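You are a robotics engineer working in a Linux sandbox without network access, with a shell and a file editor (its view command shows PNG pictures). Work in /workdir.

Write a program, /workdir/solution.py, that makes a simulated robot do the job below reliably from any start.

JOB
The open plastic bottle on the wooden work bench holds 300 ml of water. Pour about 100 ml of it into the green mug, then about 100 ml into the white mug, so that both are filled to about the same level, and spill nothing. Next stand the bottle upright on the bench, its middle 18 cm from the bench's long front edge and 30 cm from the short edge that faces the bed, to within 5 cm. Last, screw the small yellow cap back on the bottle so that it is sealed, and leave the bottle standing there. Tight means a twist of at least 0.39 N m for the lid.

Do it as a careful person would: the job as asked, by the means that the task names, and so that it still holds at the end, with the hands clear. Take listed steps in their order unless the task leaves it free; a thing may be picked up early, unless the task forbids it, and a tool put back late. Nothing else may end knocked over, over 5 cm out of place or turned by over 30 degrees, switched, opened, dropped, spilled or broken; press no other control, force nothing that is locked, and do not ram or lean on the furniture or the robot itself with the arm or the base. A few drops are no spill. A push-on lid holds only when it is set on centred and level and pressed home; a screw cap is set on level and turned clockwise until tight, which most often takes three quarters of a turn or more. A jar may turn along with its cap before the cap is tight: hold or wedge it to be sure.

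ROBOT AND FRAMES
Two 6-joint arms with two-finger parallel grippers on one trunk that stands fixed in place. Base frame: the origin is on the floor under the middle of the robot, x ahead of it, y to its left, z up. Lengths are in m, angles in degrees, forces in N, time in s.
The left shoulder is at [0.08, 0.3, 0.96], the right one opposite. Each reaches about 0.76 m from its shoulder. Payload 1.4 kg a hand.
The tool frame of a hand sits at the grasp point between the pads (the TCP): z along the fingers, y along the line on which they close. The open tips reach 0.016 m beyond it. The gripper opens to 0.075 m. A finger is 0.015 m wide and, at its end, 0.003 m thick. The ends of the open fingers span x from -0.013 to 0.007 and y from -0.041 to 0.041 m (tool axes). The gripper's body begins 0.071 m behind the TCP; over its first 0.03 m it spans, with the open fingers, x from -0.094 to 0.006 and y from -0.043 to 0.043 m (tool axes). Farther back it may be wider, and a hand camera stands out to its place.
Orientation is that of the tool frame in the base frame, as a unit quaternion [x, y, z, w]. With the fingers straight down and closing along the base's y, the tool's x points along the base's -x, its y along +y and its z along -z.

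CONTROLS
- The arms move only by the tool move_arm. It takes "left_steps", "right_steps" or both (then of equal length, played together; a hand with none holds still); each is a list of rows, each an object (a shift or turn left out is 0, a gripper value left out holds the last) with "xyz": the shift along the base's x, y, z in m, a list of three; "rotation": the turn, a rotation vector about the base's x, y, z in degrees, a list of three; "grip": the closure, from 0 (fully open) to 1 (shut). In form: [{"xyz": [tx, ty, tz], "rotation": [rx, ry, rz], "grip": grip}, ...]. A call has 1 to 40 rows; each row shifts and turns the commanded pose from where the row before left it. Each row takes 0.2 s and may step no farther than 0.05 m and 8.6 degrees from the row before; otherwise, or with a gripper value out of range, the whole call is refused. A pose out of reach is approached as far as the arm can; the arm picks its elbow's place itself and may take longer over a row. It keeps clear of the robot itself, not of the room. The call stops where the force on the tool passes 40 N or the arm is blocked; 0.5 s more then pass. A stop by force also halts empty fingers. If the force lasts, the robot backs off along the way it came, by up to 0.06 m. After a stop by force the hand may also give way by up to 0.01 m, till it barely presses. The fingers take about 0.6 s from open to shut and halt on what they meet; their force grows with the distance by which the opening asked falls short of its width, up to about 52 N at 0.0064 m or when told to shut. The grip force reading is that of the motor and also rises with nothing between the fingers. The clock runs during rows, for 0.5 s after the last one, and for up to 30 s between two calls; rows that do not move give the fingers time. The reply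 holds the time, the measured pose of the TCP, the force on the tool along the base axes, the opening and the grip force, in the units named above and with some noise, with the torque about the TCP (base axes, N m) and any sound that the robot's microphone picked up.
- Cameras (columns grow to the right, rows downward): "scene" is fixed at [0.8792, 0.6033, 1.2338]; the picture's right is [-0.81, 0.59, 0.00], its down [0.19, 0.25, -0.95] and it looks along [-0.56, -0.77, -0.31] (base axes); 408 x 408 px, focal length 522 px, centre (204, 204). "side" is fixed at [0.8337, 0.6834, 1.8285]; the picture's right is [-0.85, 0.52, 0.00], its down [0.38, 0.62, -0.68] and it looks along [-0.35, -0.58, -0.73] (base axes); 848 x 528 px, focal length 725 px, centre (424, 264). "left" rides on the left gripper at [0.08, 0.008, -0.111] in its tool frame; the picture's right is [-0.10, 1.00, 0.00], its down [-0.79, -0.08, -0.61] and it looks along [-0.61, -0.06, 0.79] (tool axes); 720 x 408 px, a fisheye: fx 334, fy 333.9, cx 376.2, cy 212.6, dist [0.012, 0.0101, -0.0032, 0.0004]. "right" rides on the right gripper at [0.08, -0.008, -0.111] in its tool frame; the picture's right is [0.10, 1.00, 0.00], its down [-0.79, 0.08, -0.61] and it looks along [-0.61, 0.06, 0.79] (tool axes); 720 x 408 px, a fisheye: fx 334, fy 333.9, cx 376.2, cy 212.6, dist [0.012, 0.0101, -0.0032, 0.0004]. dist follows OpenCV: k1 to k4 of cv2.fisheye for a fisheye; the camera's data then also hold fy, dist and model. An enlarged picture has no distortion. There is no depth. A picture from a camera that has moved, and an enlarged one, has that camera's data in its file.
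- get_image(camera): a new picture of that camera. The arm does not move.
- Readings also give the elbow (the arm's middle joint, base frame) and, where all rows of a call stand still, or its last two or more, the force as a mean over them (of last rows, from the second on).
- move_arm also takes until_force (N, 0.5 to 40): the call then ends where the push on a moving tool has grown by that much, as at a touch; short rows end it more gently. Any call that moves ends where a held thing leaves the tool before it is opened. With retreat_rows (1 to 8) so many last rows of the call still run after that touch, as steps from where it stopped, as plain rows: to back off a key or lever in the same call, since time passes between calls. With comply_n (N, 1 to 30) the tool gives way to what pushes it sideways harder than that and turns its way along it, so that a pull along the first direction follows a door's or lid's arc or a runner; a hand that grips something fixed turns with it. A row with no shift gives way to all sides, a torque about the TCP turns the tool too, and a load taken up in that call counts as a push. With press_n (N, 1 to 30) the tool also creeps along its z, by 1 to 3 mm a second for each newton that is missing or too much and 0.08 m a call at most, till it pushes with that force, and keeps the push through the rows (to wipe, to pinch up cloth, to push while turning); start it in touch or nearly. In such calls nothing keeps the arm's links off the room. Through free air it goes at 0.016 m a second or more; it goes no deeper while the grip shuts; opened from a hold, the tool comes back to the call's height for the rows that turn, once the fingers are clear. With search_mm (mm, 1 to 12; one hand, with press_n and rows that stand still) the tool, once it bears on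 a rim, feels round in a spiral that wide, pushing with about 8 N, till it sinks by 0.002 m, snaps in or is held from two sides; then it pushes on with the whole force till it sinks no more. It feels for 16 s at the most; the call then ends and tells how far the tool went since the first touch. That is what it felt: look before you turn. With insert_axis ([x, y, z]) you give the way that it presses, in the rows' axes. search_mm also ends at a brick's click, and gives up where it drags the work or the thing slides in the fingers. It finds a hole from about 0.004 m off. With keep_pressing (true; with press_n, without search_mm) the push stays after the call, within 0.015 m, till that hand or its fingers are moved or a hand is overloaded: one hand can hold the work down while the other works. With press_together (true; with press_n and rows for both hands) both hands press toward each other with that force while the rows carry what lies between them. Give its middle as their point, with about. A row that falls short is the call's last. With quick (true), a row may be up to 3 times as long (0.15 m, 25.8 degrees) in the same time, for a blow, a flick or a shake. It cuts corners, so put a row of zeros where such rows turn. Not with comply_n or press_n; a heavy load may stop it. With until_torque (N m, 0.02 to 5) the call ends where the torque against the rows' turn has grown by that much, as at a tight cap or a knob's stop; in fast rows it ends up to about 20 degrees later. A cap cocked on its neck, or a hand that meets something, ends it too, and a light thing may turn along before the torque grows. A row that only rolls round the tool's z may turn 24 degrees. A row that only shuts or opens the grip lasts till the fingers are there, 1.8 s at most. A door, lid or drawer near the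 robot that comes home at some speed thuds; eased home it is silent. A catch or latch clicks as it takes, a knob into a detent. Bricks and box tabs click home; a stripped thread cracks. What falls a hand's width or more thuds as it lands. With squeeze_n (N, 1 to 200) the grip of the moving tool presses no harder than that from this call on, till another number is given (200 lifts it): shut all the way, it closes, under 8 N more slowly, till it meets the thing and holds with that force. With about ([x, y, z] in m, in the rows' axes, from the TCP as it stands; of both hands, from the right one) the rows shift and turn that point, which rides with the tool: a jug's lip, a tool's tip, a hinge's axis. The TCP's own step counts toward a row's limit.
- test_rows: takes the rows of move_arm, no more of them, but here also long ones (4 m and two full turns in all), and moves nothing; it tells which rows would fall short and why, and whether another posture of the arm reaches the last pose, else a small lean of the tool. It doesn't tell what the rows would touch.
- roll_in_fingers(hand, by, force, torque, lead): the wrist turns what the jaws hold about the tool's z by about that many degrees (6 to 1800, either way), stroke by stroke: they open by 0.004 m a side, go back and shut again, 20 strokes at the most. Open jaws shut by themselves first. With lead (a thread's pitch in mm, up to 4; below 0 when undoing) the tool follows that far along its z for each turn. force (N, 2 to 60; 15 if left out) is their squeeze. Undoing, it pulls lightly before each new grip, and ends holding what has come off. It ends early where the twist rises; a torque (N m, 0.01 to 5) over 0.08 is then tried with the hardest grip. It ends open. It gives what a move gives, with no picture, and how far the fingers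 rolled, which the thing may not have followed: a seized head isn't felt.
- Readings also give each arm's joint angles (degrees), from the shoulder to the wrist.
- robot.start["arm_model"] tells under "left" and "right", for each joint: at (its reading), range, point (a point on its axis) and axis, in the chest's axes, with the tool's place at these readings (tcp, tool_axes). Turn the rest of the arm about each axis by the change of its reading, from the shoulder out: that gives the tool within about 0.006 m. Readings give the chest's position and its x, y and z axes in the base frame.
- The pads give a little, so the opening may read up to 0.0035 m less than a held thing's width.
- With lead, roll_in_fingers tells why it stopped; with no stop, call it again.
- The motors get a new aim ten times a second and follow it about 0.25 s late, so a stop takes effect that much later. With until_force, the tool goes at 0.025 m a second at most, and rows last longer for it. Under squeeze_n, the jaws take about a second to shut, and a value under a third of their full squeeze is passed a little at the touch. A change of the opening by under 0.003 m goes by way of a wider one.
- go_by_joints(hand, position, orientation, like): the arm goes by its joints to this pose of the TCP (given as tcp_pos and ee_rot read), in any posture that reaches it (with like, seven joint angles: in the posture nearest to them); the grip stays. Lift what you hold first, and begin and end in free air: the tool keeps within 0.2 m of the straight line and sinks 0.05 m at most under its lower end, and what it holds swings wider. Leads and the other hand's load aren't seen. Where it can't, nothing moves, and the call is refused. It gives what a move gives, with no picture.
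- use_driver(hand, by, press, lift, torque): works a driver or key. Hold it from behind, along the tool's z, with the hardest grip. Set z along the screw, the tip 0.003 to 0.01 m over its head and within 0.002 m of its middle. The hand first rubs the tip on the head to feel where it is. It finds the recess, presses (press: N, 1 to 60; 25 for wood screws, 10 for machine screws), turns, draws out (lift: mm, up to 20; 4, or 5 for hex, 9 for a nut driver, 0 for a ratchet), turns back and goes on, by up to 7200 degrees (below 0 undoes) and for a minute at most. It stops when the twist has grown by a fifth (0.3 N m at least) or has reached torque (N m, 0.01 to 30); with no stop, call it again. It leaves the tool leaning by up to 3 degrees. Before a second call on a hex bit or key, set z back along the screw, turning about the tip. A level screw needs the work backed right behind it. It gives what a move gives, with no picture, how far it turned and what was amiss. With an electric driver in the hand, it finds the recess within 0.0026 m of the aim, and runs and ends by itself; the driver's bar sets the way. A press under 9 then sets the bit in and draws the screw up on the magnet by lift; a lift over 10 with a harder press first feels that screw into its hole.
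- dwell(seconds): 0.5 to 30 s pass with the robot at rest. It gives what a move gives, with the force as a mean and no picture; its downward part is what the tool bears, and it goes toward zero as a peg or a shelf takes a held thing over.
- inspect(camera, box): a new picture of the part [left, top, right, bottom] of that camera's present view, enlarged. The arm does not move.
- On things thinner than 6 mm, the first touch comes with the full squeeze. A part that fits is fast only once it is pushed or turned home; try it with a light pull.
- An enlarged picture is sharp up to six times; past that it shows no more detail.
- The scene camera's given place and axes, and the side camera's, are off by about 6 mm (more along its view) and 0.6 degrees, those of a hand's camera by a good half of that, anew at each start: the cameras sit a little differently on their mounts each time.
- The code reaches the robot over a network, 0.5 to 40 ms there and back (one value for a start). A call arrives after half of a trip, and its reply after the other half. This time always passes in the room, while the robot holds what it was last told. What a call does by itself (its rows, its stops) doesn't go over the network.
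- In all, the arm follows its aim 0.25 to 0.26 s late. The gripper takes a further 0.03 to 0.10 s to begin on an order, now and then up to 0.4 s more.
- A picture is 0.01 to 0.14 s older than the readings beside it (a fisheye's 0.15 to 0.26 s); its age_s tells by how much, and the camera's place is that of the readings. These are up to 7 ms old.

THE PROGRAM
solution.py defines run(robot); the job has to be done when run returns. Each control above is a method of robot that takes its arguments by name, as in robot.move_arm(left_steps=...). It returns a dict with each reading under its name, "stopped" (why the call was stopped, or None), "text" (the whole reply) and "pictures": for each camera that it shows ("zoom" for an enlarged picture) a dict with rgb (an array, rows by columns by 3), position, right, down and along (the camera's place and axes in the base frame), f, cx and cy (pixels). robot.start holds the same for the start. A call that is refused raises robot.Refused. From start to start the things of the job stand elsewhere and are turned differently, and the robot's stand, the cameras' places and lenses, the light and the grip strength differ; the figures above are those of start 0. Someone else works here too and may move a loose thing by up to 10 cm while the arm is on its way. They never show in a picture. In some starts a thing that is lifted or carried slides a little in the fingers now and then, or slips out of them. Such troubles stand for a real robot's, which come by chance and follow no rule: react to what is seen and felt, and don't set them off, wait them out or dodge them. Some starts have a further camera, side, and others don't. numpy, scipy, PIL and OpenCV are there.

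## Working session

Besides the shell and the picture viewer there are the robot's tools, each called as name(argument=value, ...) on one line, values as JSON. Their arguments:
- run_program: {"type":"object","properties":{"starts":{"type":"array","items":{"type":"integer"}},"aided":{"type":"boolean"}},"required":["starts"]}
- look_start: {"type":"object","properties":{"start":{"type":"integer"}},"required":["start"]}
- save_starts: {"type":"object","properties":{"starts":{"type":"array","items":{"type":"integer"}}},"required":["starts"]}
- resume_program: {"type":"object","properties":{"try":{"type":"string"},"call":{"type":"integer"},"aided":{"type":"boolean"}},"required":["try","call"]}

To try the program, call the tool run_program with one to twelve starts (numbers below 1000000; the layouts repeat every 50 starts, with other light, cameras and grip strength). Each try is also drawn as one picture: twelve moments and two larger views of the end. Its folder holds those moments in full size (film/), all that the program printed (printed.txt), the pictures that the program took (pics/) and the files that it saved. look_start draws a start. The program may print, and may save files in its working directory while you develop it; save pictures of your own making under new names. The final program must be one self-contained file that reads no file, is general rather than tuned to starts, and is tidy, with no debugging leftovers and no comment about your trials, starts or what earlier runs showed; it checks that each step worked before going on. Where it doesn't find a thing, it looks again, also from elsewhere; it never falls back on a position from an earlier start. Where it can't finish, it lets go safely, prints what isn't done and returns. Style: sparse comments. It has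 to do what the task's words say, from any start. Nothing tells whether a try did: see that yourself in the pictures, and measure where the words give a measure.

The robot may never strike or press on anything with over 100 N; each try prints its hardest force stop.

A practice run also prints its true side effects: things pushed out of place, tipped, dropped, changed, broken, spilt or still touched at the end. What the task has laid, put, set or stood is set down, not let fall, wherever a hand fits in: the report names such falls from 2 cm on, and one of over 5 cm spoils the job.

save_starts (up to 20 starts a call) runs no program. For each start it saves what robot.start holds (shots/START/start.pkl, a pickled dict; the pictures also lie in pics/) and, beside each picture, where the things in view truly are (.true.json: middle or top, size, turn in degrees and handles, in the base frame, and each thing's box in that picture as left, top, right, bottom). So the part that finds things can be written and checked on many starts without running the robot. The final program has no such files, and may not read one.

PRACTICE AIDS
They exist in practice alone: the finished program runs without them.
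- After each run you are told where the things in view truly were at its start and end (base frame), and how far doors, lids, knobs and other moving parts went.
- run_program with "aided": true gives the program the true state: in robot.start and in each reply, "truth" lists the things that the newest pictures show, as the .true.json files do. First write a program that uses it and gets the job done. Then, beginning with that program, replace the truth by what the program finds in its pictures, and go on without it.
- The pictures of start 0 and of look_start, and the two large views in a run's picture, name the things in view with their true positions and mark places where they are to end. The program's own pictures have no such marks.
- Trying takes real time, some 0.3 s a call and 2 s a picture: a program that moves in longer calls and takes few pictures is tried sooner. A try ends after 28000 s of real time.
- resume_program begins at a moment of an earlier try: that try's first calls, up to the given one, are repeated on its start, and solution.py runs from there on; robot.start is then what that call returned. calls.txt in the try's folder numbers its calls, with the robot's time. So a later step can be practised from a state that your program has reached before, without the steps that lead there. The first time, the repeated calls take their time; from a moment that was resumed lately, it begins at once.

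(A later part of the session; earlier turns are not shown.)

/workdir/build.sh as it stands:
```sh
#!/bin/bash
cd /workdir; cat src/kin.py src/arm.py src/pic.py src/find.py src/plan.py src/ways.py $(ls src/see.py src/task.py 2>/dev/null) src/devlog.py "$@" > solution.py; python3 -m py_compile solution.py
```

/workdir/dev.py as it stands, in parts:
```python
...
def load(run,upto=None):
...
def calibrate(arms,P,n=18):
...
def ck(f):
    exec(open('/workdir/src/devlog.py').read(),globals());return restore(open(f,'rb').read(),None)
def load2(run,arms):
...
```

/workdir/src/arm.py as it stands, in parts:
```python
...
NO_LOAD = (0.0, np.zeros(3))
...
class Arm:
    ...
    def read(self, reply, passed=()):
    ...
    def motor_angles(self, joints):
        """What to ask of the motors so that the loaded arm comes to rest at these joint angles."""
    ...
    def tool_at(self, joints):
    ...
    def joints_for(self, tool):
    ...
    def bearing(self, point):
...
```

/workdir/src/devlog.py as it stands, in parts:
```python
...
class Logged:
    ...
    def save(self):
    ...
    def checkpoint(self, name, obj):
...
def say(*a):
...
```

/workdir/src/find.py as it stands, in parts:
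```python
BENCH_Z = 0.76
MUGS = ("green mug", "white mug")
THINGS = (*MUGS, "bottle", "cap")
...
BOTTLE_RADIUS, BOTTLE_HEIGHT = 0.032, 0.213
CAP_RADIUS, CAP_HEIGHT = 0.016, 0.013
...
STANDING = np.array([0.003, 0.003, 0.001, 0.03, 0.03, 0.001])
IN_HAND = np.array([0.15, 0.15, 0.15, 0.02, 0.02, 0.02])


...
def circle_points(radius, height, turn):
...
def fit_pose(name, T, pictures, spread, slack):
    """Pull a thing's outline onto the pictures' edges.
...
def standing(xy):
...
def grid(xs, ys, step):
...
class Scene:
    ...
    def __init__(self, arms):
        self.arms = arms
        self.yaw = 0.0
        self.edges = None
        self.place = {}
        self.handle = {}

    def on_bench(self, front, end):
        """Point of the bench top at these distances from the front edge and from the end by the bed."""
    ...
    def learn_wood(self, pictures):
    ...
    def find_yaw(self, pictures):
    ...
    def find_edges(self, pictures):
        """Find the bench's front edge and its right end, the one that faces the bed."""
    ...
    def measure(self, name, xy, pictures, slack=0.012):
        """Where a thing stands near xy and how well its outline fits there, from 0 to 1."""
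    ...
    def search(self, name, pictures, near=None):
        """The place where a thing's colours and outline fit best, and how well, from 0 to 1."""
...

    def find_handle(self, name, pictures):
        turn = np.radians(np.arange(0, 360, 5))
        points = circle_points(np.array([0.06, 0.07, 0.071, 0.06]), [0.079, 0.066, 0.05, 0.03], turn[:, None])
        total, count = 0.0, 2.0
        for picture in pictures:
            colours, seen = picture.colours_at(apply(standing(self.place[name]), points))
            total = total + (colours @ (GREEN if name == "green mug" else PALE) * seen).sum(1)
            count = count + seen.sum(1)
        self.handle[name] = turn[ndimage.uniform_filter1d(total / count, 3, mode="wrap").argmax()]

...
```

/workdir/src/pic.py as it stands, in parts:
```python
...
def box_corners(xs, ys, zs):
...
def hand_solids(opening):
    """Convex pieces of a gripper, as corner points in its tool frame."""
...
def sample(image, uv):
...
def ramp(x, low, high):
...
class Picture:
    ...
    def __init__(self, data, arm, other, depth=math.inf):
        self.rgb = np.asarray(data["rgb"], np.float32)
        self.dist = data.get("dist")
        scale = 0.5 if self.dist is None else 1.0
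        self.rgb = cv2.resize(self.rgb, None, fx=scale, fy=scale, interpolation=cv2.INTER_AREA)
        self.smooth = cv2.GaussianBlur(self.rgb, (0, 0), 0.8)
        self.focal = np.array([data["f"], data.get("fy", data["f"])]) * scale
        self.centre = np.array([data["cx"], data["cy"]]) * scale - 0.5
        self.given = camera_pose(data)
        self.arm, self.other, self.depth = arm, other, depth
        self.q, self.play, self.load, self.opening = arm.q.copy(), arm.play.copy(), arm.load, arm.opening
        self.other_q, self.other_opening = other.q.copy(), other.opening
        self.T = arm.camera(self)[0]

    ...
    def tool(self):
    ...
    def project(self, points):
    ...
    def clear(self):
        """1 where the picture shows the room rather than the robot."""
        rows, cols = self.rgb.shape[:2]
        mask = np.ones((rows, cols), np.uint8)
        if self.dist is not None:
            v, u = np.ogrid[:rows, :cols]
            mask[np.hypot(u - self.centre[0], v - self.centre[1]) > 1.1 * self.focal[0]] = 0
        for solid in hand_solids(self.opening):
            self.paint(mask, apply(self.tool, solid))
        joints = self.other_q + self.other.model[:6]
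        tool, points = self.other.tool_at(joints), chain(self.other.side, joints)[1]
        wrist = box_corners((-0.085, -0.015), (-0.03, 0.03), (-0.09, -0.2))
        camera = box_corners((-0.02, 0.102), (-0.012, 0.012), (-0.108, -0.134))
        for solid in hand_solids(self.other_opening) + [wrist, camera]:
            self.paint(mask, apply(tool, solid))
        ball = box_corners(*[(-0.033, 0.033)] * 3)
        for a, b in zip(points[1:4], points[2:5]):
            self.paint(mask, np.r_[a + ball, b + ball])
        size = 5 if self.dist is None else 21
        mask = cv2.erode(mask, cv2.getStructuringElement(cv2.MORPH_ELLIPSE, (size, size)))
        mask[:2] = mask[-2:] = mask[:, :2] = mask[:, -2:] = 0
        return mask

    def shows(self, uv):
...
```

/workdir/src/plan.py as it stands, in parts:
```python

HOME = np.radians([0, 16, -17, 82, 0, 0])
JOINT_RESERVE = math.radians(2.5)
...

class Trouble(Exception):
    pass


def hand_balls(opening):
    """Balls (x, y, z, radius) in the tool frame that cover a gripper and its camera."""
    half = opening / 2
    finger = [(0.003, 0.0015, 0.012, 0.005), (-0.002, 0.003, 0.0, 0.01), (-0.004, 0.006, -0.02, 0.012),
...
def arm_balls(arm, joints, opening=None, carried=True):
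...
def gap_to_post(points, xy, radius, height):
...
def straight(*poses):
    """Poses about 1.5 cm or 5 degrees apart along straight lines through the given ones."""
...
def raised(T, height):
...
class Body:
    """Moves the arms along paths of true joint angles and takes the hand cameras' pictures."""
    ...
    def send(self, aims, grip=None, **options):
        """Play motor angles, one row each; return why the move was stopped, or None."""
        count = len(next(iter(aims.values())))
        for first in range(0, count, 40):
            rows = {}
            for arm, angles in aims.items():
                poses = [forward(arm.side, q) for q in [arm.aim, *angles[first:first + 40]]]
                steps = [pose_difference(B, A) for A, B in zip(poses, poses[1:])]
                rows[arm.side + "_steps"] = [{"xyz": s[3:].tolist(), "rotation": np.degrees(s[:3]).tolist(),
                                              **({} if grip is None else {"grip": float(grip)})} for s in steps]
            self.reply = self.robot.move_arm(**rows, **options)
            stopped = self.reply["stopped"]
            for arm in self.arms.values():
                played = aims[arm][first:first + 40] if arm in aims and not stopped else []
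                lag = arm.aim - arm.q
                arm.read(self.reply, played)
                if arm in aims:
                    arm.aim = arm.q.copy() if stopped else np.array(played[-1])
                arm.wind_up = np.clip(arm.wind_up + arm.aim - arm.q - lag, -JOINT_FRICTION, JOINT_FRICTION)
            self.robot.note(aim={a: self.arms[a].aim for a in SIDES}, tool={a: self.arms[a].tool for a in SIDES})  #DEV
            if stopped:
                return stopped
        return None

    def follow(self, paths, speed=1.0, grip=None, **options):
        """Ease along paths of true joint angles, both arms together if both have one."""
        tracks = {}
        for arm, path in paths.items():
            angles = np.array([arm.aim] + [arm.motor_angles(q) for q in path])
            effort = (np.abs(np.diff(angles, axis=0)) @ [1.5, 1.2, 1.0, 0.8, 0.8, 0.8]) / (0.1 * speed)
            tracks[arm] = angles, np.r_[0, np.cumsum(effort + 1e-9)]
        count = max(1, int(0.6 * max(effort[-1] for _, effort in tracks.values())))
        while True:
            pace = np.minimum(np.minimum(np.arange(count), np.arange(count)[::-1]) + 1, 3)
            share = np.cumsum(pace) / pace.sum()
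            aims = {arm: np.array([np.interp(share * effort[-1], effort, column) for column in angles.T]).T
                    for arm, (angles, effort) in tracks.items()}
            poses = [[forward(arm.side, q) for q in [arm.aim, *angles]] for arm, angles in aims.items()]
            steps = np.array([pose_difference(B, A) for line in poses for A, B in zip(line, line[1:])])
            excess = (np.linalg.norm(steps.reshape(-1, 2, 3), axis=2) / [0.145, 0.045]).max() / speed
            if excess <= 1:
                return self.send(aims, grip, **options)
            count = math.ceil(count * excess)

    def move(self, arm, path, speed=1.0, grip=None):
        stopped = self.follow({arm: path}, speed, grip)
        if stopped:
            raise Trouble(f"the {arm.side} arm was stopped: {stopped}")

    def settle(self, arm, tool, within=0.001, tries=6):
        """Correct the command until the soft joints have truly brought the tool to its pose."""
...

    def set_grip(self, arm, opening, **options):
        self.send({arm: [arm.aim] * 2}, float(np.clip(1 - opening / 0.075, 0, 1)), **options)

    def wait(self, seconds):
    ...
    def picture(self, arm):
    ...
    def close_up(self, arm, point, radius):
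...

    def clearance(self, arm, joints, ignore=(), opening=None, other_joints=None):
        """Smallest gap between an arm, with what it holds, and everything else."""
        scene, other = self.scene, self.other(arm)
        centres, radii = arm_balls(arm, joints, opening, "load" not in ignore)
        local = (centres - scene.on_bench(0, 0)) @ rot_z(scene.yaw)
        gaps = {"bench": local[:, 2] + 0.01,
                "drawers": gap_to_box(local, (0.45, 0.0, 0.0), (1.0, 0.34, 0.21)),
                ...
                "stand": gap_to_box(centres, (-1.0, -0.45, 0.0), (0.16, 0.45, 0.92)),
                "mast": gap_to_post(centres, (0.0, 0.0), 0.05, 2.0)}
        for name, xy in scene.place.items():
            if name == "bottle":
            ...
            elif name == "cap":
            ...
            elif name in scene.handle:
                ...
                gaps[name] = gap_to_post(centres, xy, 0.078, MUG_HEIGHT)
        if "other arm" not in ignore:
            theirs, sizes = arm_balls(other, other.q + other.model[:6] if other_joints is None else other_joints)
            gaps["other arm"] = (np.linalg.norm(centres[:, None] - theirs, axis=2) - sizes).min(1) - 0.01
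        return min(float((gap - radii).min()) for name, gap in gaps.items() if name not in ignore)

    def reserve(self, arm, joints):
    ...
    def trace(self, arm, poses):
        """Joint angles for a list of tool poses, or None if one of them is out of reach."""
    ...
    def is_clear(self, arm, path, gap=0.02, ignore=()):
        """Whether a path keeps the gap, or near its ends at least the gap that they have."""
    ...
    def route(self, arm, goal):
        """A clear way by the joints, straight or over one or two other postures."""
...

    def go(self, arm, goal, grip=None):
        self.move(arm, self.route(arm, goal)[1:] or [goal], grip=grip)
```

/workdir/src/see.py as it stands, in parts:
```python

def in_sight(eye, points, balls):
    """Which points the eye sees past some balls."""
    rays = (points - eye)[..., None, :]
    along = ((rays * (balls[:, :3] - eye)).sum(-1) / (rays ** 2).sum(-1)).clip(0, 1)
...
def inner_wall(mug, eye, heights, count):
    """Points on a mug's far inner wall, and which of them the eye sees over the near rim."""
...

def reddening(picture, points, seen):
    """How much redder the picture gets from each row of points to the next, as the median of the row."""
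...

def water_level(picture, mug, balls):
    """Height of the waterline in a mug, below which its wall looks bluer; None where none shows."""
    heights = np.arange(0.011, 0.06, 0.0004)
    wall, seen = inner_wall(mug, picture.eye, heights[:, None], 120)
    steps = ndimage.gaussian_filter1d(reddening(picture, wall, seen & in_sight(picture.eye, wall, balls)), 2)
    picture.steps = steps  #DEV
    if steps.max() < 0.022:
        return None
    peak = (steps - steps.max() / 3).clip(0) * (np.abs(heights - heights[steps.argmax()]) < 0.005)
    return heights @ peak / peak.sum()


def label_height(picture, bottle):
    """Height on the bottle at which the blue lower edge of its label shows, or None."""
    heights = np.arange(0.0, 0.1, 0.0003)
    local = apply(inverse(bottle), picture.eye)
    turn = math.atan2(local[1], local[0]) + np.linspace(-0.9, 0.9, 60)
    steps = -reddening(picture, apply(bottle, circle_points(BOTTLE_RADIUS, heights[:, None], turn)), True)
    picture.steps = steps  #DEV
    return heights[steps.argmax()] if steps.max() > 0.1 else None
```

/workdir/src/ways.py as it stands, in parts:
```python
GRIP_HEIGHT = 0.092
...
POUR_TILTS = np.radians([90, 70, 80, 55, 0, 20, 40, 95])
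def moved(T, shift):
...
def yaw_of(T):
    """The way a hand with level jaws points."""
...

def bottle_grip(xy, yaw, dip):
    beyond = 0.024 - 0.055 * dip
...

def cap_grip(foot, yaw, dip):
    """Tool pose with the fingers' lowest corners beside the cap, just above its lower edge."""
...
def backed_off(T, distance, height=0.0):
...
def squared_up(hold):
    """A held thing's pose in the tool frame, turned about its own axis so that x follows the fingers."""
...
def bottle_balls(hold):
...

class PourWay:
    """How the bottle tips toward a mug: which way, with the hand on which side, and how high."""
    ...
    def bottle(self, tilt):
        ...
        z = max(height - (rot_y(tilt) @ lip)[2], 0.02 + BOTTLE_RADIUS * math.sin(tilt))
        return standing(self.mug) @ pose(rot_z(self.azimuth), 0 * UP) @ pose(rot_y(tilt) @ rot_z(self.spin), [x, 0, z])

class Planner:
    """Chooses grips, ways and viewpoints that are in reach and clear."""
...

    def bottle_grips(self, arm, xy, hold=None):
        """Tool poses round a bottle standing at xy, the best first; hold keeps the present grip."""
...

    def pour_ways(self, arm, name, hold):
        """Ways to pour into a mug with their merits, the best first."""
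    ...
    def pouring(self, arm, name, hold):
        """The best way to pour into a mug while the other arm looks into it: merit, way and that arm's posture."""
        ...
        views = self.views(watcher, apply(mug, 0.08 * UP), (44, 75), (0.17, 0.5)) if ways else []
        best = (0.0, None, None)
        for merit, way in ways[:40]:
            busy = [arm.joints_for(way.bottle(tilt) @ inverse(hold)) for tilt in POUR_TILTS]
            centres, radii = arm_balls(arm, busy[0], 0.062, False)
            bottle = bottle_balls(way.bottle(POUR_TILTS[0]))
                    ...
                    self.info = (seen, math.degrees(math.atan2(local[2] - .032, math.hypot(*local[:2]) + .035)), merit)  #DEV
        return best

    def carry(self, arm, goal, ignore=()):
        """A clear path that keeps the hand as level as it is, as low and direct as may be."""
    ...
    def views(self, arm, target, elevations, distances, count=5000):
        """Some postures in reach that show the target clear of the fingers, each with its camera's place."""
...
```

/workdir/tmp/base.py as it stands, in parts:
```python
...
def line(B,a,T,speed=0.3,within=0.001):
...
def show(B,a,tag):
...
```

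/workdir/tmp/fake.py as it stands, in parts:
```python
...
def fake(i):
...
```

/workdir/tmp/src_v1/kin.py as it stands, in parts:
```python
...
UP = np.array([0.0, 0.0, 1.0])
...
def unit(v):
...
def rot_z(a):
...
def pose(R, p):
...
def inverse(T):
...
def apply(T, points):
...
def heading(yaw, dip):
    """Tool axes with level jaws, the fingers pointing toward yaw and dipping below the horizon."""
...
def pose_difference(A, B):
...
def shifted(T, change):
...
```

View /workdir/tmp/m.png

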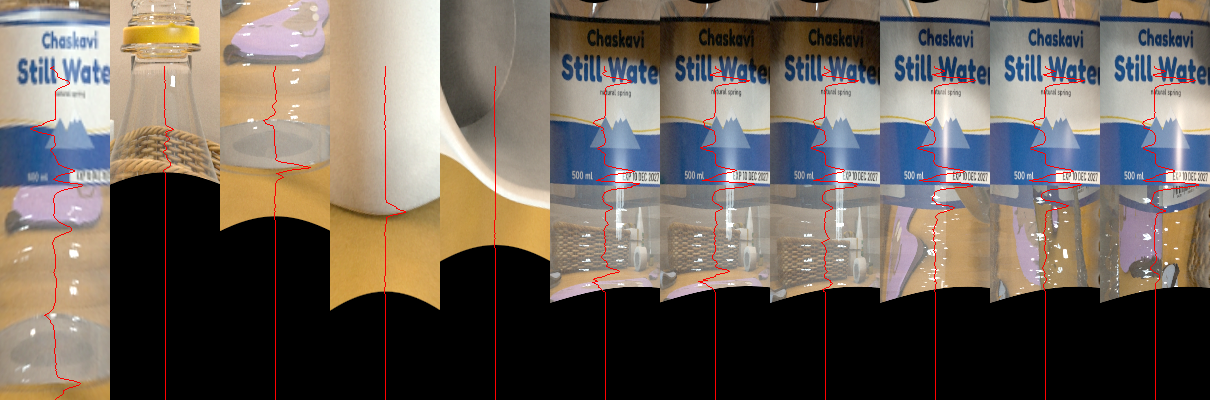

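```bash
cd /workdir; python3 - <<'E'
s=open('src/see.py').read()
a=s.index("def reddening")
s=s[:a]+'''def water_level(picture, mug, balls):
    """Height of the waterline in a mug, below which its wall looks bluer; None where none shows."""
    heights = np.arange(0.011, 0.06, 0.0004)
    wall, seen = inner_wall(mug, picture.eye, heights[:, None], 120)
    uv = picture.project(wall)
    seen = ndimage.minimum_filter(seen & picture.shows(uv) & in_sight(picture.eye, wall, balls), (9, 5))
    redness = np.log(sample(picture.smooth, uv) + 4) @ [1, 0, -1]
    steps = np.ma.array(5.5 * ndimage.gaussian_filter(redness, (2.2, 2), order=(1, 0)), mask=~seen)
    steps = ndimage.gaussian_filter1d(np.ma.median(steps, axis=1).filled(0) * ramp(seen.sum(1), 8, 30), 2)
    picture.steps = steps  #DEV
    if steps.max() < 0.022:
        return None
    peak = (steps - steps.max() / 3).clip(0) * (np.abs(heights - heights[steps.argmax()]) < 0.005)
    return heights @ peak / peak.sum()


class LabelPrint:
    """The print on the held bottle's label, by which the hand's own camera follows the bottle in the fingers."""

    RISE, TURN = 0.0004, 0.014

    def __init__(self, picture, hold):
        eye = apply(inverse(picture.tool @ hold), picture.eye)
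        self.facing = math.atan2(eye[1], eye[0])
        self.pattern = self.unwrap(picture, hold)

    def unwrap(self, picture, hold, below=0, around=0):
        heights = 0.066 + self.RISE * np.arange(-below, 106 + around)
        turn = self.facing + self.TURN * np.arange(-56 - around, 57 + around)
        uv = picture.project(apply(picture.tool @ hold, circle_points(BOTTLE_RADIUS, heights[:, None], turn)))
        red = np.log(sample(picture.smooth, uv)[..., 0] + 8)
        detail = cv2.GaussianBlur(red, (0, 0), 1.2) - cv2.GaussianBlur(red, (0, 0), 4)
        detail /= np.sqrt(cv2.GaussianBlur(detail ** 2, (0, 0), 6) + 0.002)
        return detail * ndimage.minimum_filter(picture.shows(uv), 9)

    def follow(self, picture, hold):
        """The bottle's present pose in the tool frame, or None where the label does not show."""
        match = cv2.matchTemplate(self.unwrap(picture, hold, 150, 24), self.pattern, cv2.TM_CCORR)
        row, col = np.unravel_index(match.argmax(), match.shape)
        hold = hold @ pose(rot_z((col - 24) * self.TURN), (row - 150) * self.RISE * UP)
        nudges = np.diag(np.repeat([0.002, 0.0002], 3))
        for _ in range(10):
            misfit = (self.pattern - self.unwrap(picture, hold)).ravel()
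            J = np.array([self.unwrap(picture, shifted(hold, nudge)) - self.unwrap(picture, shifted(hold, -nudge))
                          for nudge in nudges]).reshape(6, -1) / 2
            weighted = J / (1 + (misfit / 0.7) ** 2)
            hold = shifted(hold, nudges @ np.linalg.solve(weighted @ J.T + 0.3 * np.eye(6), weighted @ misfit))
        likeness = (self.pattern * self.unwrap(picture, hold)).sum() / (self.pattern ** 2).sum()
        self.likeness = likeness  #DEV
        return hold if likeness > 0.35 else None
'''
open('src/see.py','w').write(s)
E
cat > tmp/t19.py <<'E'
exec(open('dev.py').read())
ims=[]
for run in ('009_start10',):
    arms,P,truth,L=load('runs/'+run);S=calibrate(arms,P)
    Z=[p for p in P[18:] if p.dist is None];Z=[p for p in Z if p.arm is Z[0].arm]
    hold=inverse(Z[0].tool)@standing(S.place['bottle']);LP=LabelPrint(Z[1],hold)
    for p in Z:
      for e in ([0]*6,[0,.05,0,.003,0,.002],[0,-.1,0,-.012,0,.008]):
        t=time.time();h=LP.follow(p,shifted(hold,np.array(e)))
        print(p.call,round(LP.likeness,2),h is not None and (deg(pose_difference(h,hold)[:3]),(apply(h,.21*UP)-apply(hold,.21*UP))*1000),round(time.time()-t,2))
E
python3 tmp/t19.py
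```

```text
39 0.97 (array([0.511, 2.344, 0.056]), array([1.622, 0.216, 3.444])) 0.14
39 0.86 (array([2.379, 1.249, 1.197]), array([-0.133, -2.174,  3.182])) 0.13
39 0.9 (array([ 0.537, -1.311,  0.405]), array([ 0.035, -0.422, -2.534])) 0.14
41 1.0 (array([0., 0., 0.]), array([0., 0., 0.])) 0.14
41 0.99 (array([0.655, 0.269, 0.314]), array([-0.394, -0.605,  1.049])) 0.13
41 0.96 (array([ 0.122, -3.506,  0.334]), array([-0.797, -0.601, -6.151])) 0.13
44 0.99 (array([-0.086,  0.009, -0.09 ]), array([-0.005,  0.37 ,  0.018])) 0.13
44 0.98 (array([0.642, 0.364, 0.271]), array([-0.253, -0.324,  1.067])) 0.12
44 0.96 (array([ 0.439, -3.102,  0.424]), array([-0.799, -0.544, -5.364])) 0.12
56 0.93 (array([0.365, 0.041, 0.203]), array([ 0.01 , -0.175,  0.133])) 0.13
56 0.9 (array([0.892, 0.359, 0.539]), array([-0.79 , -0.845,  1.748])) 0.13
56 0.91 (array([ 0.737, -3.217,  0.766]), array([-0.799, -1.163, -5.505])) 0.13
93 0.94 (array([ 0.026,  0.064, -0.045]), array([0.137, 0.294, 0.101])) 0.14
93 0.91 (array([0.81 , 0.025, 0.332]), array([-0.651, -0.435,  0.965])) 0.14
93 0.91 (array([ 0.635, -2.834,  0.526]), array([-0.65 , -0.72 , -4.864])) 0.14
130 0.88 (array([ 0.166, -0.067, -0.029]), array([ 0.125,  0.286, -0.129])) 0.13
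130 0.86 (array([0.877, 0.111, 0.294]), array([-0.596, -0.344,  1.08 ])) 0.12
130 0.86 (array([ 0.545, -3.174,  0.44 ]), array([-0.668, -0.533, -5.485])) 0.12
```

```bash
cd /workdir; python3 - <<'E'
s=open('src/see.py').read()
a=s.index("        nudges = np.diag(");b=s.index("        likeness = (self.pattern")
s=s[:a]+'''        middle = pose(rot_z(self.facing), circle_points(0.029, 0.087, self.facing))

        def nudged(step):
            return hold @ middle @ shifted(np.eye(4), step * [0.008, 0.02, 0.02, 0.0006, 0.0002, 0.0002]) @ inverse(middle)

        for _ in range(10):
            misfit = (self.pattern - self.unwrap(picture, hold)).ravel()
            J = np.array([self.unwrap(picture, nudged(step)) - self.unwrap(picture, nudged(-step))
                          for step in np.eye(6)]).reshape(6, -1) / 2
            weighted = J / (1 + (misfit / 0.7) ** 2)
            hold = nudged(np.linalg.solve(weighted @ J.T + 0.1 * np.eye(6), weighted @ misfit))
'''+s[b:]
s=s.replace("likeness = (self.pattern","agreement = (self.pattern").replace("self.likeness = likeness","self.likeness = agreement").replace("if likeness > 0.35","if agreement > 0.35")
open('src/see.py','w').write(s)
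E
sed -i 's/\[0,-.1,0,-.012,0,.008\]/[0,-.1,0,-.012,0,.008],[0,.25,0,-.004,0,-.02]/; s/for e in (\[0\]\*6,/for e in (/' tmp/t19.py; python3 tmp/t19.py
```

```text
39 0.9 (array([2.359, 1.722, 1.038]), array([ 0.445, -1.823,  3.508])) 0.15
39 0.97 (array([0.647, 2.675, 0.085]), array([1.711, 0.14 , 4.059])) 0.15
39 0.53 (array([ 1.37 , 12.122, -0.502]), array([ 4.464,  1.148, 24.936])) 0.15
41 1.0 (array([ 0.015, -0.08 ,  0.015]), array([-0.031, -0.029, -0.135])) 0.15
41 1.0 (array([ 0.001, -0.004,  0.001]), array([-0.002, -0.002, -0.007])) 0.15
41 0.49 (array([ 1.125, 10.971, -0.327]), array([ 2.863,  0.494, 23.701])) 0.16
44 0.99 (array([ 0.097, -0.204, -0.001]), array([-0.105,  0.209, -0.317])) 0.14
44 0.99 (array([ 0.05 ,  0.005, -0.039]), array([-0.021,  0.278,  0.03 ])) 0.14
44 0.49 (array([ 1.224, 11.294, -0.193]), array([ 3.021,  0.32 , 24.347])) 0.16
56 0.93 (array([ 0.406, -0.402,  0.282]), array([-0.148, -0.321, -0.623])) 0.16
56 0.93 (array([0.23, 0.03, 0.11]), array([0.03 , 0.002, 0.086])) 0.14
56 0.43 (array([ 1.781, 11.641,  0.149]), array([ 3.244, -0.265, 24.883])) 0.16
93 0.93 (array([ 0.184, -0.167,  0.025]), array([ 0.035,  0.168, -0.269])) 0.16
93 0.94 (array([ 0.109,  0.072, -0.035]), array([0.133, 0.28 , 0.126])) 0.14
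93 0.46 (array([ 1.143, 10.969, -0.463]), array([ 3.271,  1.009, 23.245])) 0.13
130 0.88 (array([ 0.147, -0.276, -0.028]), array([ 0.042,  0.286, -0.478])) 0.14
130 0.88 (array([ 0.051,  0.044, -0.118]), array([0.162, 0.454, 0.06 ])) 0.14
130 0.35 (array([ 0.974, 12.548, -0.409]), array([ 4.022,  0.769, 26.67 ])) 0.14
```

```bash
cd /workdir; python3 - <<'E'
s=open('src/see.py').read()
a=s.index("        agreement = (")
s=s[:a]+"        return hold, (self.pattern * self.unwrap(picture, hold)).sum() / (self.pattern ** 2).sum()\n"
s=s.replace("The bottle's present pose in the tool frame, or None where the label does not show.","The bottle's present pose in the tool frame, and how well the print agrees with it, from 0 to 1.")
open('src/see.py','w').write(s)

s=open('src/plan.py').read()
s=s.replace("HOME = np.radians([0, 16, -17, 82, 0, 0])","HOME = np.radians([0, -10, -3, 80, 0, 0])")
s=s.replace('''    def set_grip(''','''    def line(self, arm, tool, speed=0.3, within=0.0015):
        path = self.trace(arm, straight(arm.tool, tool)[1:])
        if path is None:
            raise Trouble(f"a pose is out of the {arm.side} arm's reach")
        self.move(arm, path, speed)
        self.settle(arm, tool, within)

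    def relax(self, arm):
        self.move(arm, [arm.joints], 0.3)

    def set_grip(''')
s=s.replace('''        return min(float((gap - radii).min()) for name, gap in gaps.items() if name not in ignore)''','''        return min(float((gap - radii).min()) for name, gap in gaps.items() if name not in ignore)''')
s=s.replace('''    def go(self, arm, goal, grip=None):
        self.move(arm, self.route(arm, goal)[1:] or [goal], grip=grip)''','''    def go(self, arm, goal):
        if np.abs(arm.joints - goal).max() > 0.03:
            self.move(arm, self.route(arm, goal)[1:])''')
s=s.replace("    def follow(self, paths, speed=1.0, grip=None, **options):","    def follow(self, paths, speed=1.0):").replace("return self.send(aims, grip, **options)","return self.send(aims)")
s=s.replace('''    def move(self, arm, path, speed=1.0, grip=None):
        stopped = self.follow({arm: path}, speed, grip)
        if stopped:
            raise Trouble(f"the {arm.side} arm was stopped: {stopped}")
''','''    def move(self, arm, path, speed=1.0):
        if path is None:
            raise Trouble(f"the {arm.side} arm has no way there")
        self.follow({arm: path}, speed)
''')
s=s.replace('''        path = self.trace(arm, straight(arm.tool, tool)[1:])
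        if path is None:
            raise Trouble(f"a pose is out of the {arm.side} arm's reach")
        self.move(arm, path, speed)
''','''        self.move(arm, self.trace(arm, straight(arm.tool, tool)[1:]), speed)
''')
s=s.replace('''            if stopped:
                return stopped
        return None
''','''            if stopped:
                raise Trouble(f"a move was stopped: {stopped}")
''').replace("Play motor angles, one row each; return why the move was stopped, or None.","Play motor angles, one row each.")
open('src/plan.py','w').write(s)

s=open('src/pic.py').read()
s=s.replace("        self.other_q, self.other_opening = other.q.copy(), other.opening\n","        self.other_q, self.other_opening, self.other_held = other.q.copy(), other.opening, other.held\n")
s=s.replace("""        for solid in hand_solids(self.other_opening) + [wrist, camera]:""","""        held = [ball[:3] + box_corners(*[(-0.8 * ball[3], 0.8 * ball[3])] * 3) for ball in self.other_held]
        for solid in hand_solids(self.other_opening) + [wrist, camera] + held:""")
open('src/pic.py','w').write(s)

s=open('src/find.py').read()
s=s.replace('''    def find_handle(''','''    def locate(self, name, pictures, anywhere=False):
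        """Where the pictures show a thing that was found before, or None."""
        xy, share = self.measure(name, self.place[name], pictures)
        score = math.sqrt(max(likeness(name, pictures, xy[None])[0], 0) * share)
        if score < 0.55:
            elsewhere, better = self.search(name, pictures, None if anywhere else self.place[name])
            if better > score + 0.1:
                xy, score = elsewhere, better
        self.scores[name] = (round(score, 2), round(1000 * float(np.linalg.norm(xy - self.place[name]))))  #DEV
        return xy if score > FOUND else None

    def find_handle(''')
s=s.replace("        self.handle = {}\n","        self.handle = {}\n        self.scores = {}  #DEV\n")
s=s.replace("IN_HAND = np.array([0.15, 0.15, 0.15, 0.02, 0.02, 0.02])\n","NEARBY = np.array([0.003, 0.003, 0.001, 0.006, 0.006, 0.004])\nFOUND = 0.42\n")
open('src/find.py','w').write(s)

s=open('src/ways.py').read()
s=s[:s.index("\n\ndef in_sight")]
a=s.index("def bottle_grip(");b=s.index("def cap_grip(")
s=s[:a]+'''def turned(T, yaw):
    return T @ pose(rot_z(yaw), 0 * UP)


def bottle_hold(dip, height):
    """The bottle's pose in the tool frame of a hand that grips it from the side."""
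    return inverse(pose(heading(0, dip), [0.024 - 0.055 * dip, 0, height]))


CARRYING = [bottle_hold(0.28, GRIP_HEIGHT), bottle_hold(0.4, GRIP_HEIGHT)]
STEADYING = [bottle_hold(0.4, 0.072), *CARRYING]


'''+s[b:]
s=s.replace("return standing(self.mug) @ pose(rot_z(self.azimuth), 0 * UP) @ pose(","return turned(standing(self.mug), self.azimuth) @ pose(")
a=s.index("    def bottle_grips(");b=s.index("    def pour_ways(")
s=s[:a]+'''    def bottle_grips(self, arm, xy, holds):
        """Tool poses round a bottle standing at xy, the best first."""
        options = []
        for turn in np.radians(np.arange(-90, 91, 10)):
            for rank, hold in enumerate(holds):
                T = turned(standing(xy), arm.bearing(xy) + turn) @ inverse(hold)
                room = self.room(arm, [T, backed_off(T, 0.085, 0.02), raised(T, 0.03)], ["bottle", "load"], 0.075, 0.006)
                if room:
                    options.append((min(room[0], 0.25) + 10 * min(room[1], 0.03) - 0.05 * abs(turn) - 0.1 * rank, T))
        return best_first(options)

    def cap_grips(self, arm):
        """Tool poses at the cap on the bench, the best first."""
        foot, options = standing(self.scene.place["cap"])[:3, 3], []
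        for dip in np.radians(np.arange(36, 52, 2)):
            for turn in np.radians(np.arange(-60, 61, 4)):
                T = cap_grip(foot, arm.bearing(foot) + turn, dip)
                room = self.room(arm, [T, backed_off(T, 0.01, 0.05)], ["cap", "bench"], 0.055, 0.005)
                if room:
                    options.append((min(room[0], 0.25) + 15 * min(room[1], 0.025) - abs(dip - 0.72) - 0.05 * abs(turn), T))
        return best_first(options)

    def stroke(self, arm, xy, dip, holder_joints):
        """The widest range of yaws, highest first, over which a hand can turn a cap on the bottle."""
        foot = apply(standing(xy), (BOTTLE_HEIGHT - 0.01) * UP)
        yaws = arm.bearing(foot) + np.radians(np.arange(80, -81, -5))
        free = []
        for yaw in yaws:
            path = [arm.joints_for(raised(cap_grip(foot, yaw, dip), height)) for height in (0.0, 0.05)]
            free.append(min(self.body.reserve(arm, q) for q in path) > 0.2 and
                        self.body.clearance(arm, path[0], ["bottle", "cap", "load"], 0.05, holder_joints) > 0.002)
        runs, count = ndimage.label(free)
        return yaws[runs == 1 + np.bincount(runs)[1:].argmax()] if count else yaws[:0]

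    def steadying_grips(self, arm, xy, dip):
        """Tool poses round the standing bottle that leave the other hand room at the cap, the best first."""
        options = []
        for rank, T in enumerate(self.bottle_grips(arm, xy, STEADYING)):
            yaws = self.stroke(self.body.other(arm), xy, dip, arm.joints_for(T))
            if len(yaws) > 4:
                options.append((min(len(yaws), 14) - 0.2 * rank, T))
            if len(yaws) >= 14:
                break
        return best_first(options)

    def is_free(self, xy):
        """Whether the bottle can stand at xy."""
        front, end = rot_z(-self.scene.yaw)[:2, :2] @ xy - self.scene.edges
        axis = apply(standing(xy), [0.01 * UP, 0.06 * UP])
        gaps = [gap.min() for name, gap in self.body.gaps_to_things(axis).items() if name != "bottle"]
        return 0.05 < front < (0.27 if end > 0.44 else 0.39) and end > 0.05 and min(gaps) > BOTTLE_RADIUS + 0.012

    def handover_place(self, arm, hold, near, goal):
        """A free place away from the goal where one hand can stand the bottle for the other."""
        places = near + grid((-0.3, 0.31), (-0.3, 0.31), 0.03)
        for xy in sorted(places, key=lambda xy: np.linalg.norm(xy - near)):
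            if (np.linalg.norm(xy - goal) > 0.07 and self.is_free(xy) and len(self.bottle_grips(arm, xy, [hold])) > 2
                    and len(self.bottle_grips(self.body.other(arm), xy, CARRYING[:1])) > 2):
                return xy
        raise Trouble("there is no place to pass the bottle to the other hand")

    def final_place(self, goal):
        """The place at or next to the goal that leaves both hands the most room for the cap."""
        options, known = [], dict(self.scene.place)
        for shift in sorted(grid((-0.024, 0.025), (-0.024, 0.025), 0.012), key=np.linalg.norm):
            xy = self.scene.place["bottle"] = goal + shift
            if self.is_free(xy):
                counts = [(len(self.cap_grips(arm)), self.body.other(arm)) for arm in self.body.arms.values()]
                count = max([count for count, holder in counts if count and self.steadying_grips(holder, xy, 0.65)] + [0])
                options.append((min(count, 8) + 10 * (count > 0) - 100 * np.linalg.norm(shift), xy))
                if count >= 8:
                    break
        self.scene.place = known
        return first(best_first(options), "the bottle's place is not free")

'''+s[b:]
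s=s.replace('''class PourWay:''','''def best_first(options):
    return [choice for _, choice in sorted(options, key=lambda option: -option[0])]


def first(choices, complaint):
    if not len(choices):
        raise Trouble(complaint)
    return choices[0]


class PourWay:''')
a=s.index("            centres, radii = arm_balls(arm, busy[0]");b=s.index("        return best\n")
s=s[:a]+'''            balls = np.r_[np.c_[arm_balls(arm, busy[0], 0.062, False)], bottle_balls(way.bottle(POUR_TILTS[0]))]
            for joints, eye, wall in views:
                most = merit + 0.3 * (0.5 - np.linalg.norm(eye - mug[:3, 3]))
                if most + 0.06 * min(len(wall), 9) <= best[0]:
                    continue
                seen = in_sight(eye, wall, balls + [0, 0, 0, 0.004]).sum()
                if seen >= 3 and most + 0.06 * min(seen, 9) > best[0] and all(
                        self.body.clearance(watcher, joints, ["bottle"], other_joints=q) > 0.02 for q in busy):
                    best = (most + 0.06 * min(seen, 9), way, joints)
'''+s[b:]
s=s.replace("        best = (0.0, None, None)\n","        walls = [inner_wall(mug, eye, 0.024, 12) for _, eye in views]\n        views = [(*view, wall[seen]) for view, (wall, seen) in zip(views, walls)]\n        best = (0.0, None, None)\n")
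s+='''
    def fresh_view(self, arm, xy, earlier):
        """A clear posture that shows a place on the bench from a side that the earlier pictures do not."""
        target = apply(standing(xy), 0.05 * UP)
        balls = np.c_[arm_balls(self.body.other(arm), self.body.other(arm).joints)]
        options = [(min(np.linalg.norm(unit(eye - target) - unit(picture.eye - target)) for picture in earlier), joints)
                   for joints, eye in self.views(arm, target, (35, 65), (0.28, 0.48), 1500)
                   if self.body.clearance(arm, joints) > 0.03 and in_sight(eye, target, balls)
                   and arm_balls(arm, joints)[0][:, 2].min() > BENCH_Z + BOTTLE_HEIGHT + 0.035]
        return (best_first(options) + [HOME])[0]
'''
open('src/ways.py','w').write(s)

s=open('src/plan.py').read()
a=s.index("        for name, xy in scene.place.items():");b=s.index('        if "other arm" not in ignore:')
things=s[a:b]
s=s[:a]+s[b:]
s=s.replace('''                "mast": gap_to_post(centres, (0.0, 0.0), 0.05, 2.0)}''','''                "mast": gap_to_post(centres, (0.0, 0.0), 0.05, 2.0), **self.gaps_to_things(centres)}''')
s=s.replace("    def clearance(","    def gaps_to_things(self, centres):\n        scene, gaps = self.scene, {}\n"+things+"        return gaps\n\n    def clearance(")
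s=s.replace("theirs, sizes = arm_balls(other, other.q + other.model[:6] if other_joints is None else other_joints)","other_joints = other.q + other.model[:6] if other_joints is None else other_joints\n            theirs, sizes = arm_balls(other, other_joints, carried=\"load\" not in ignore)")
open('src/plan.py','w').write(s)
E
cat > src/task.py <<'E'


# Joint angles from which each hand camera looks over the bench and at the room's straight edges.
SURVEY = {
    "left": [[-12, -26, 7, 82, 24, 24], [-75, -30, 6, 77, 48, 73], [-63, -72, 55, 38, 44, 110],
             [-24, -3, 17, 36, 36, 111], [29, 25, -42, 79, -31, 111], [40, -32, 21, 64, -21, 82],
             [40, -57, 48, 49, -59, -103], [-19, -10, 8, 69, -35, -18]],
    "right": [[59, -17, 9, 79, -34, 5], [51, -18, 22, 43, -57, -97], [97, -51, 30, 80, -71, -73],
              [-5, -57, 35, 60, -4, -75], [-16, 29, -42, 74, 18, -98], [-40, -1, 3, 63, 33, -102],
              [-12, -31, 21, 80, 41, -33], [-6, 4, 2, 81, 48, 37]]}
GOAL = (0.18, 0.30)
PORTION = 100.0
MUG_FLOOR, ML_PER_METRE = 0.0065, 3700.0
SCREWING_DIP = math.radians(42)
TIGHT = 0.62
CAP_OPENING = 0.05


class Job:
    def __init__(self, robot):
        self.body = Body(robot)
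        self.scene, self.planner = self.body.scene, Planner(self.body)
        self.arms = list(self.body.arms.values())
        self.survey_pictures = []
        self.poured = dict.fromkeys(MUGS, 0.0)
        self.carrier = self.hold = self.first_hold = self.label = None
        self.steadier = self.capper = self.cap_hold = None
        self.cap_on = None
        self.cap_turned = 0.0

    @property
    def goal(self):
        return self.scene.on_bench(*GOAL)[:2]

    @property
    def free_arms(self):
        return [arm for arm in self.arms if arm not in (self.carrier, self.steadier, self.capper)]

    # Looking

    def survey(self):
        """Look round, calibrate the arms and find the bench and the things; a repeat adds other views."""
        body, scene, pictures = self.body, self.scene, self.survey_pictures
        if not pictures:
            body.follow({arm: body.trace(arm, straight(arm.tool, raised(arm.tool, 0.1))) + [HOME] for arm in self.arms})
        share = 0.8 ** (len(pictures) // 18)
        for postures in [*zip(*[np.radians(SURVEY[arm.side]) for arm in self.arms]), (HOME, HOME)]:
            body.follow({arm: [HOME + share * (q - HOME)] for arm, q in zip(self.arms, postures)})
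            pictures += [body.picture(arm) for arm in self.arms]
        scene.edges, scene.place = None, {}
        scene.learn_wood(pictures)
        scene.find_yaw(pictures)
        scene.calibrate(pictures, np.geomspace(0.06, 0.003, 12))
        scene.find_edges(pictures)
        if scene.edges is None:
            raise Trouble("the bench's edges do not show")
        for name in THINGS:
            xy, score = scene.search(name, pictures)
            say(name, xy, score)  #DEV
            if score < 0.35:
                raise Trouble(f"the {name} does not show")
            scene.place[name] = xy
        scene.calibrate(pictures, np.array([12, 12, 8, 8, 5, 5, 2, 2, 2]) / 1000)
        for name in MUGS:
            scene.find_handle(name, pictures)
        say("survey", scene.place, self.goal)  #DEV
        pictures.clear()

    def review(self, pictures, anywhere=False):
        """Bring the things' places up to date; return the names of those seen and of those that have moved."""
        seen, moved_things = [], []
        for name, known in list(self.scene.place.items()):
            xy = self.scene.locate(name, pictures, anywhere)
            if xy is not None:
                seen.append(name)
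                if np.linalg.norm(xy - known) > 0.009:
                    self.scene.place[name] = xy
                    self.scene.handle.pop(name, None)
                    moved_things.append(name)
        say("  review", len(self.body.robot.log), len(pictures), *[self.scene.scores[n] if n in self.scene.place else "-" for n in THINGS])  #DEV
        return seen, moved_things

    def look_again(self, *needed):
        """Look at the bench from more and more places, until the needed things show."""
        pictures = []
        for attempt in range(5):
            for arm in self.free_arms:
                self.body.go(arm, self.planner.fresh_view(arm, self.scene.place[doubtful[0]], pictures) if attempt else HOME)
                pictures.append(self.body.picture(arm))
            seen, moved_things = self.review(pictures, attempt > 1)
            unsure = [name for name in MUGS if name not in self.scene.handle and not attempt]
            doubtful = [name for name in needed if name not in seen] + moved_things + unsure
            if not doubtful:
                break
        for arm in self.free_arms:
            self.body.go(arm, HOME)
        for name in set(MUGS) & set(seen) - set(self.scene.handle):
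            self.scene.find_handle(name, pictures)
        for name in needed:
            if name not in seen:
                raise Trouble(f"the {name} does not show")
            self.scene.place[name] = self.scene.measure(name, self.scene.place[name], pictures)[0]

    def watch(self):
        """Make sure that what is held is still in the hand and that nothing has been moved."""
        if self.carrier:
            self.check_hold()
        if self.capper and self.cap_hold is not None:
            self.check_cap_held()
        seen, moved_things = self.review([self.body.picture(arm) for arm in self.free_arms]) if self.free_arms else ([], [])
        if moved_things:
            raise Trouble(f"the {moved_things[0]} is not where it was")
        return seen

    def travel(self, arm, path, speed=1.0):
        """Follow a path, near the things in short legs with a look after each."""
        if path is None:
            raise Trouble(f"the {arm.side} arm has no clear way")
        while len(path) > 1:
            centres, radii = arm_balls(arm, path[0])
            gap = min((gap - radii).min() for gap in self.body.gaps_to_things(centres).values())
            covered = [np.linalg.norm(arm.tool_at(q)[:3, 3] - arm.tool_at(path[0])[:3, 3]) for q in path]
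            end = next((k for k, length in enumerate(covered) if length > max(0.045, gap - 0.06)), len(path) - 1)
            self.body.move(arm, path[1:end + 1], speed)
            path = path[end:]
            self.watch()

    def sight(self, name, T, pictures, least, slack=0.006):
        """A thing's pose as one hand camera's close pictures show it."""
        T, share, shown = fit_pose(name, T, pictures, NEARBY, slack)
        newest = fit_pose(name, T, pictures[-1:], NEARBY / 10, 0.001)[1]
        say("  sight", len(self.body.robot.log), name, T[:3, 3], share, newest, shown)  #DEV
        if newest < least:
            raise Trouble(f"the {name} does not show where it should")
        return T

    # The bottle

    def grip_bottle(self, arm, grip, squeeze):
        body, bottle = self.body, standing(self.scene.place["bottle"])
        body.set_grip(arm, 0.075)
        self.travel(arm, body.route(arm, arm.joints_for(backed_off(grip, 0.085, 0.02))))
        for distance in (0.045, 0.0):
            self.sight("label", bottle, [body.close_up(arm, apply(bottle, 0.085 * UP), 0.055)], 0.0)
            body.line(arm, backed_off(grip, distance))
        body.set_grip(arm, 0, squeeze_n=squeeze)
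        say("grip", arm.side, arm.opening, arm.squeeze, truth(body, "water bottle"))  #DEV
        if not 0.048 < arm.opening < 0.068:
            body.set_grip(arm, 0.075)
            raise Trouble("the fingers have missed the bottle")

    def let_go(self, arm):
        """Open a hand at the bottle and take it away."""
        body = self.body
        body.relax(arm)
        body.set_grip(arm, 0.075)
        start = arm.tool
        for steps in ([(0.045, 0), (0.085, 0.02)], [(0.03, 0.05), (0.07, 0.08)], [(0, 0.15)], [(0.04, 0.15)]):
            path = body.trace(arm, straight(start, *[backed_off(start, *step) for step in steps]))
            if path and body.is_clear(arm, path, 0.004, ["bottle"]):
                body.move(arm, path, 0.4)
                return

    def take_bottle(self, arm):
        """Get the bottle into this hand, by way of the bench if the other one has it or alone reaches it."""
        body, planner, other = self.body, self.planner, self.body.other(arm)
        if self.carrier is arm:
            return
        if not self.carrier and not planner.bottle_grips(arm, self.scene.place["bottle"], CARRYING):
            self.pick_up_bottle(other)
        if self.carrier:
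            near = ((other.tool @ self.hold)[:2, 3] + 2 * self.goal) / 3
            self.stand_bottle(planner.handover_place(other, squared_up(self.hold), near, self.goal))
        self.pick_up_bottle(arm)

    def pick_up_bottle(self, arm):
        body, xy = self.body, self.scene.place["bottle"]
        self.grip_bottle(arm, first(self.planner.bottle_grips(arm, xy, CARRYING), "the bottle is out of reach"), 35)
        self.carrier, self.hold = arm, inverse(arm.tool) @ turned(standing(xy), yaw_of(arm.tool))
        self.hold[1, 3] -= apply(self.hold, GRIP_HEIGHT * UP)[1]
        self.first_hold = self.hold
        self.label = LabelPrint(self.label_picture(), self.hold)
        del self.scene.place["bottle"]
        self.weigh_in()
        body.line(arm, raised(arm.tool, 0.02), 0.3, 0.004)
        self.check_hold()

    def weigh_in(self):
        self.carrier.held = bottle_balls(self.hold)
        self.carrier.load = (0.32 - sum(self.poured.values()) / 1000, apply(self.hold, 0.065 * UP))

    def label_picture(self):
        return self.body.close_up(self.carrier, apply(self.carrier.tool @ self.first_hold, 0.075 * UP), 0.058)

    def check_hold(self):
        hold, agreement = self.label.follow(self.label_picture(), self.hold)
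        change = inverse(self.first_hold) @ hold
        slide = np.linalg.norm(apply(change, GRIP_HEIGHT * UP) - GRIP_HEIGHT * UP)
        say("  hold", len(self.body.robot.log), agreement, slide, math.degrees(math.acos(min(1, change[2, 2]))), self.carrier.opening, apply(self.carrier.tool @ hold, 0.1065 * UP), truth(self.body, "water bottle"))  #DEV
        if agreement > 0.3:
            self.hold = hold
            self.weigh_in()
        if agreement < 0.55 or slide > 0.012 or change[2, 2] < math.cos(0.12) or self.carrier.opening < 0.045:
            raise Slipped("the bottle has slipped in the fingers")

    def stand_bottle(self, xy):
        arm = self.carrier
        paths = (self.planner.carry(arm, raised(grip, 0.02))
                 for grip in self.planner.bottle_grips(arm, xy, [squared_up(self.hold)])[:6])
        self.travel(arm, next(filter(None, paths), None), 0.6)
        self.put_down()

    def put_down(self):
        """Lower the bottle until the bench bears it, and leave it there."""
        body, arm = self.body, self.carrier
        hold = squared_up(self.hold)
        grip = turned(standing(apply(arm.tool @ hold, GRIP_HEIGHT * UP)), yaw_of(arm.tool)) @ inverse(hold)
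        body.line(arm, raised(grip, 0.006), 0.2, 0.003)
        for sink in np.arange(0.001, 0.03, 0.005):
            height = arm.tool[2, 3]
            arm.load = (arm.load[0] * 0.4, arm.load[1])
            body.move(arm, body.trace(arm, [raised(grip, -sink)]), 0.1)
            say("  down", sink, arm.tool[2, 3] - grip[2, 3], truth(body, "water bottle"))  #DEV
            if arm.tool[2, 3] > max(height - 0.0015, grip[2, 3] - sink + 0.003):
                break
        self.scene.place["bottle"] = (arm.tool @ hold)[:2, 3]
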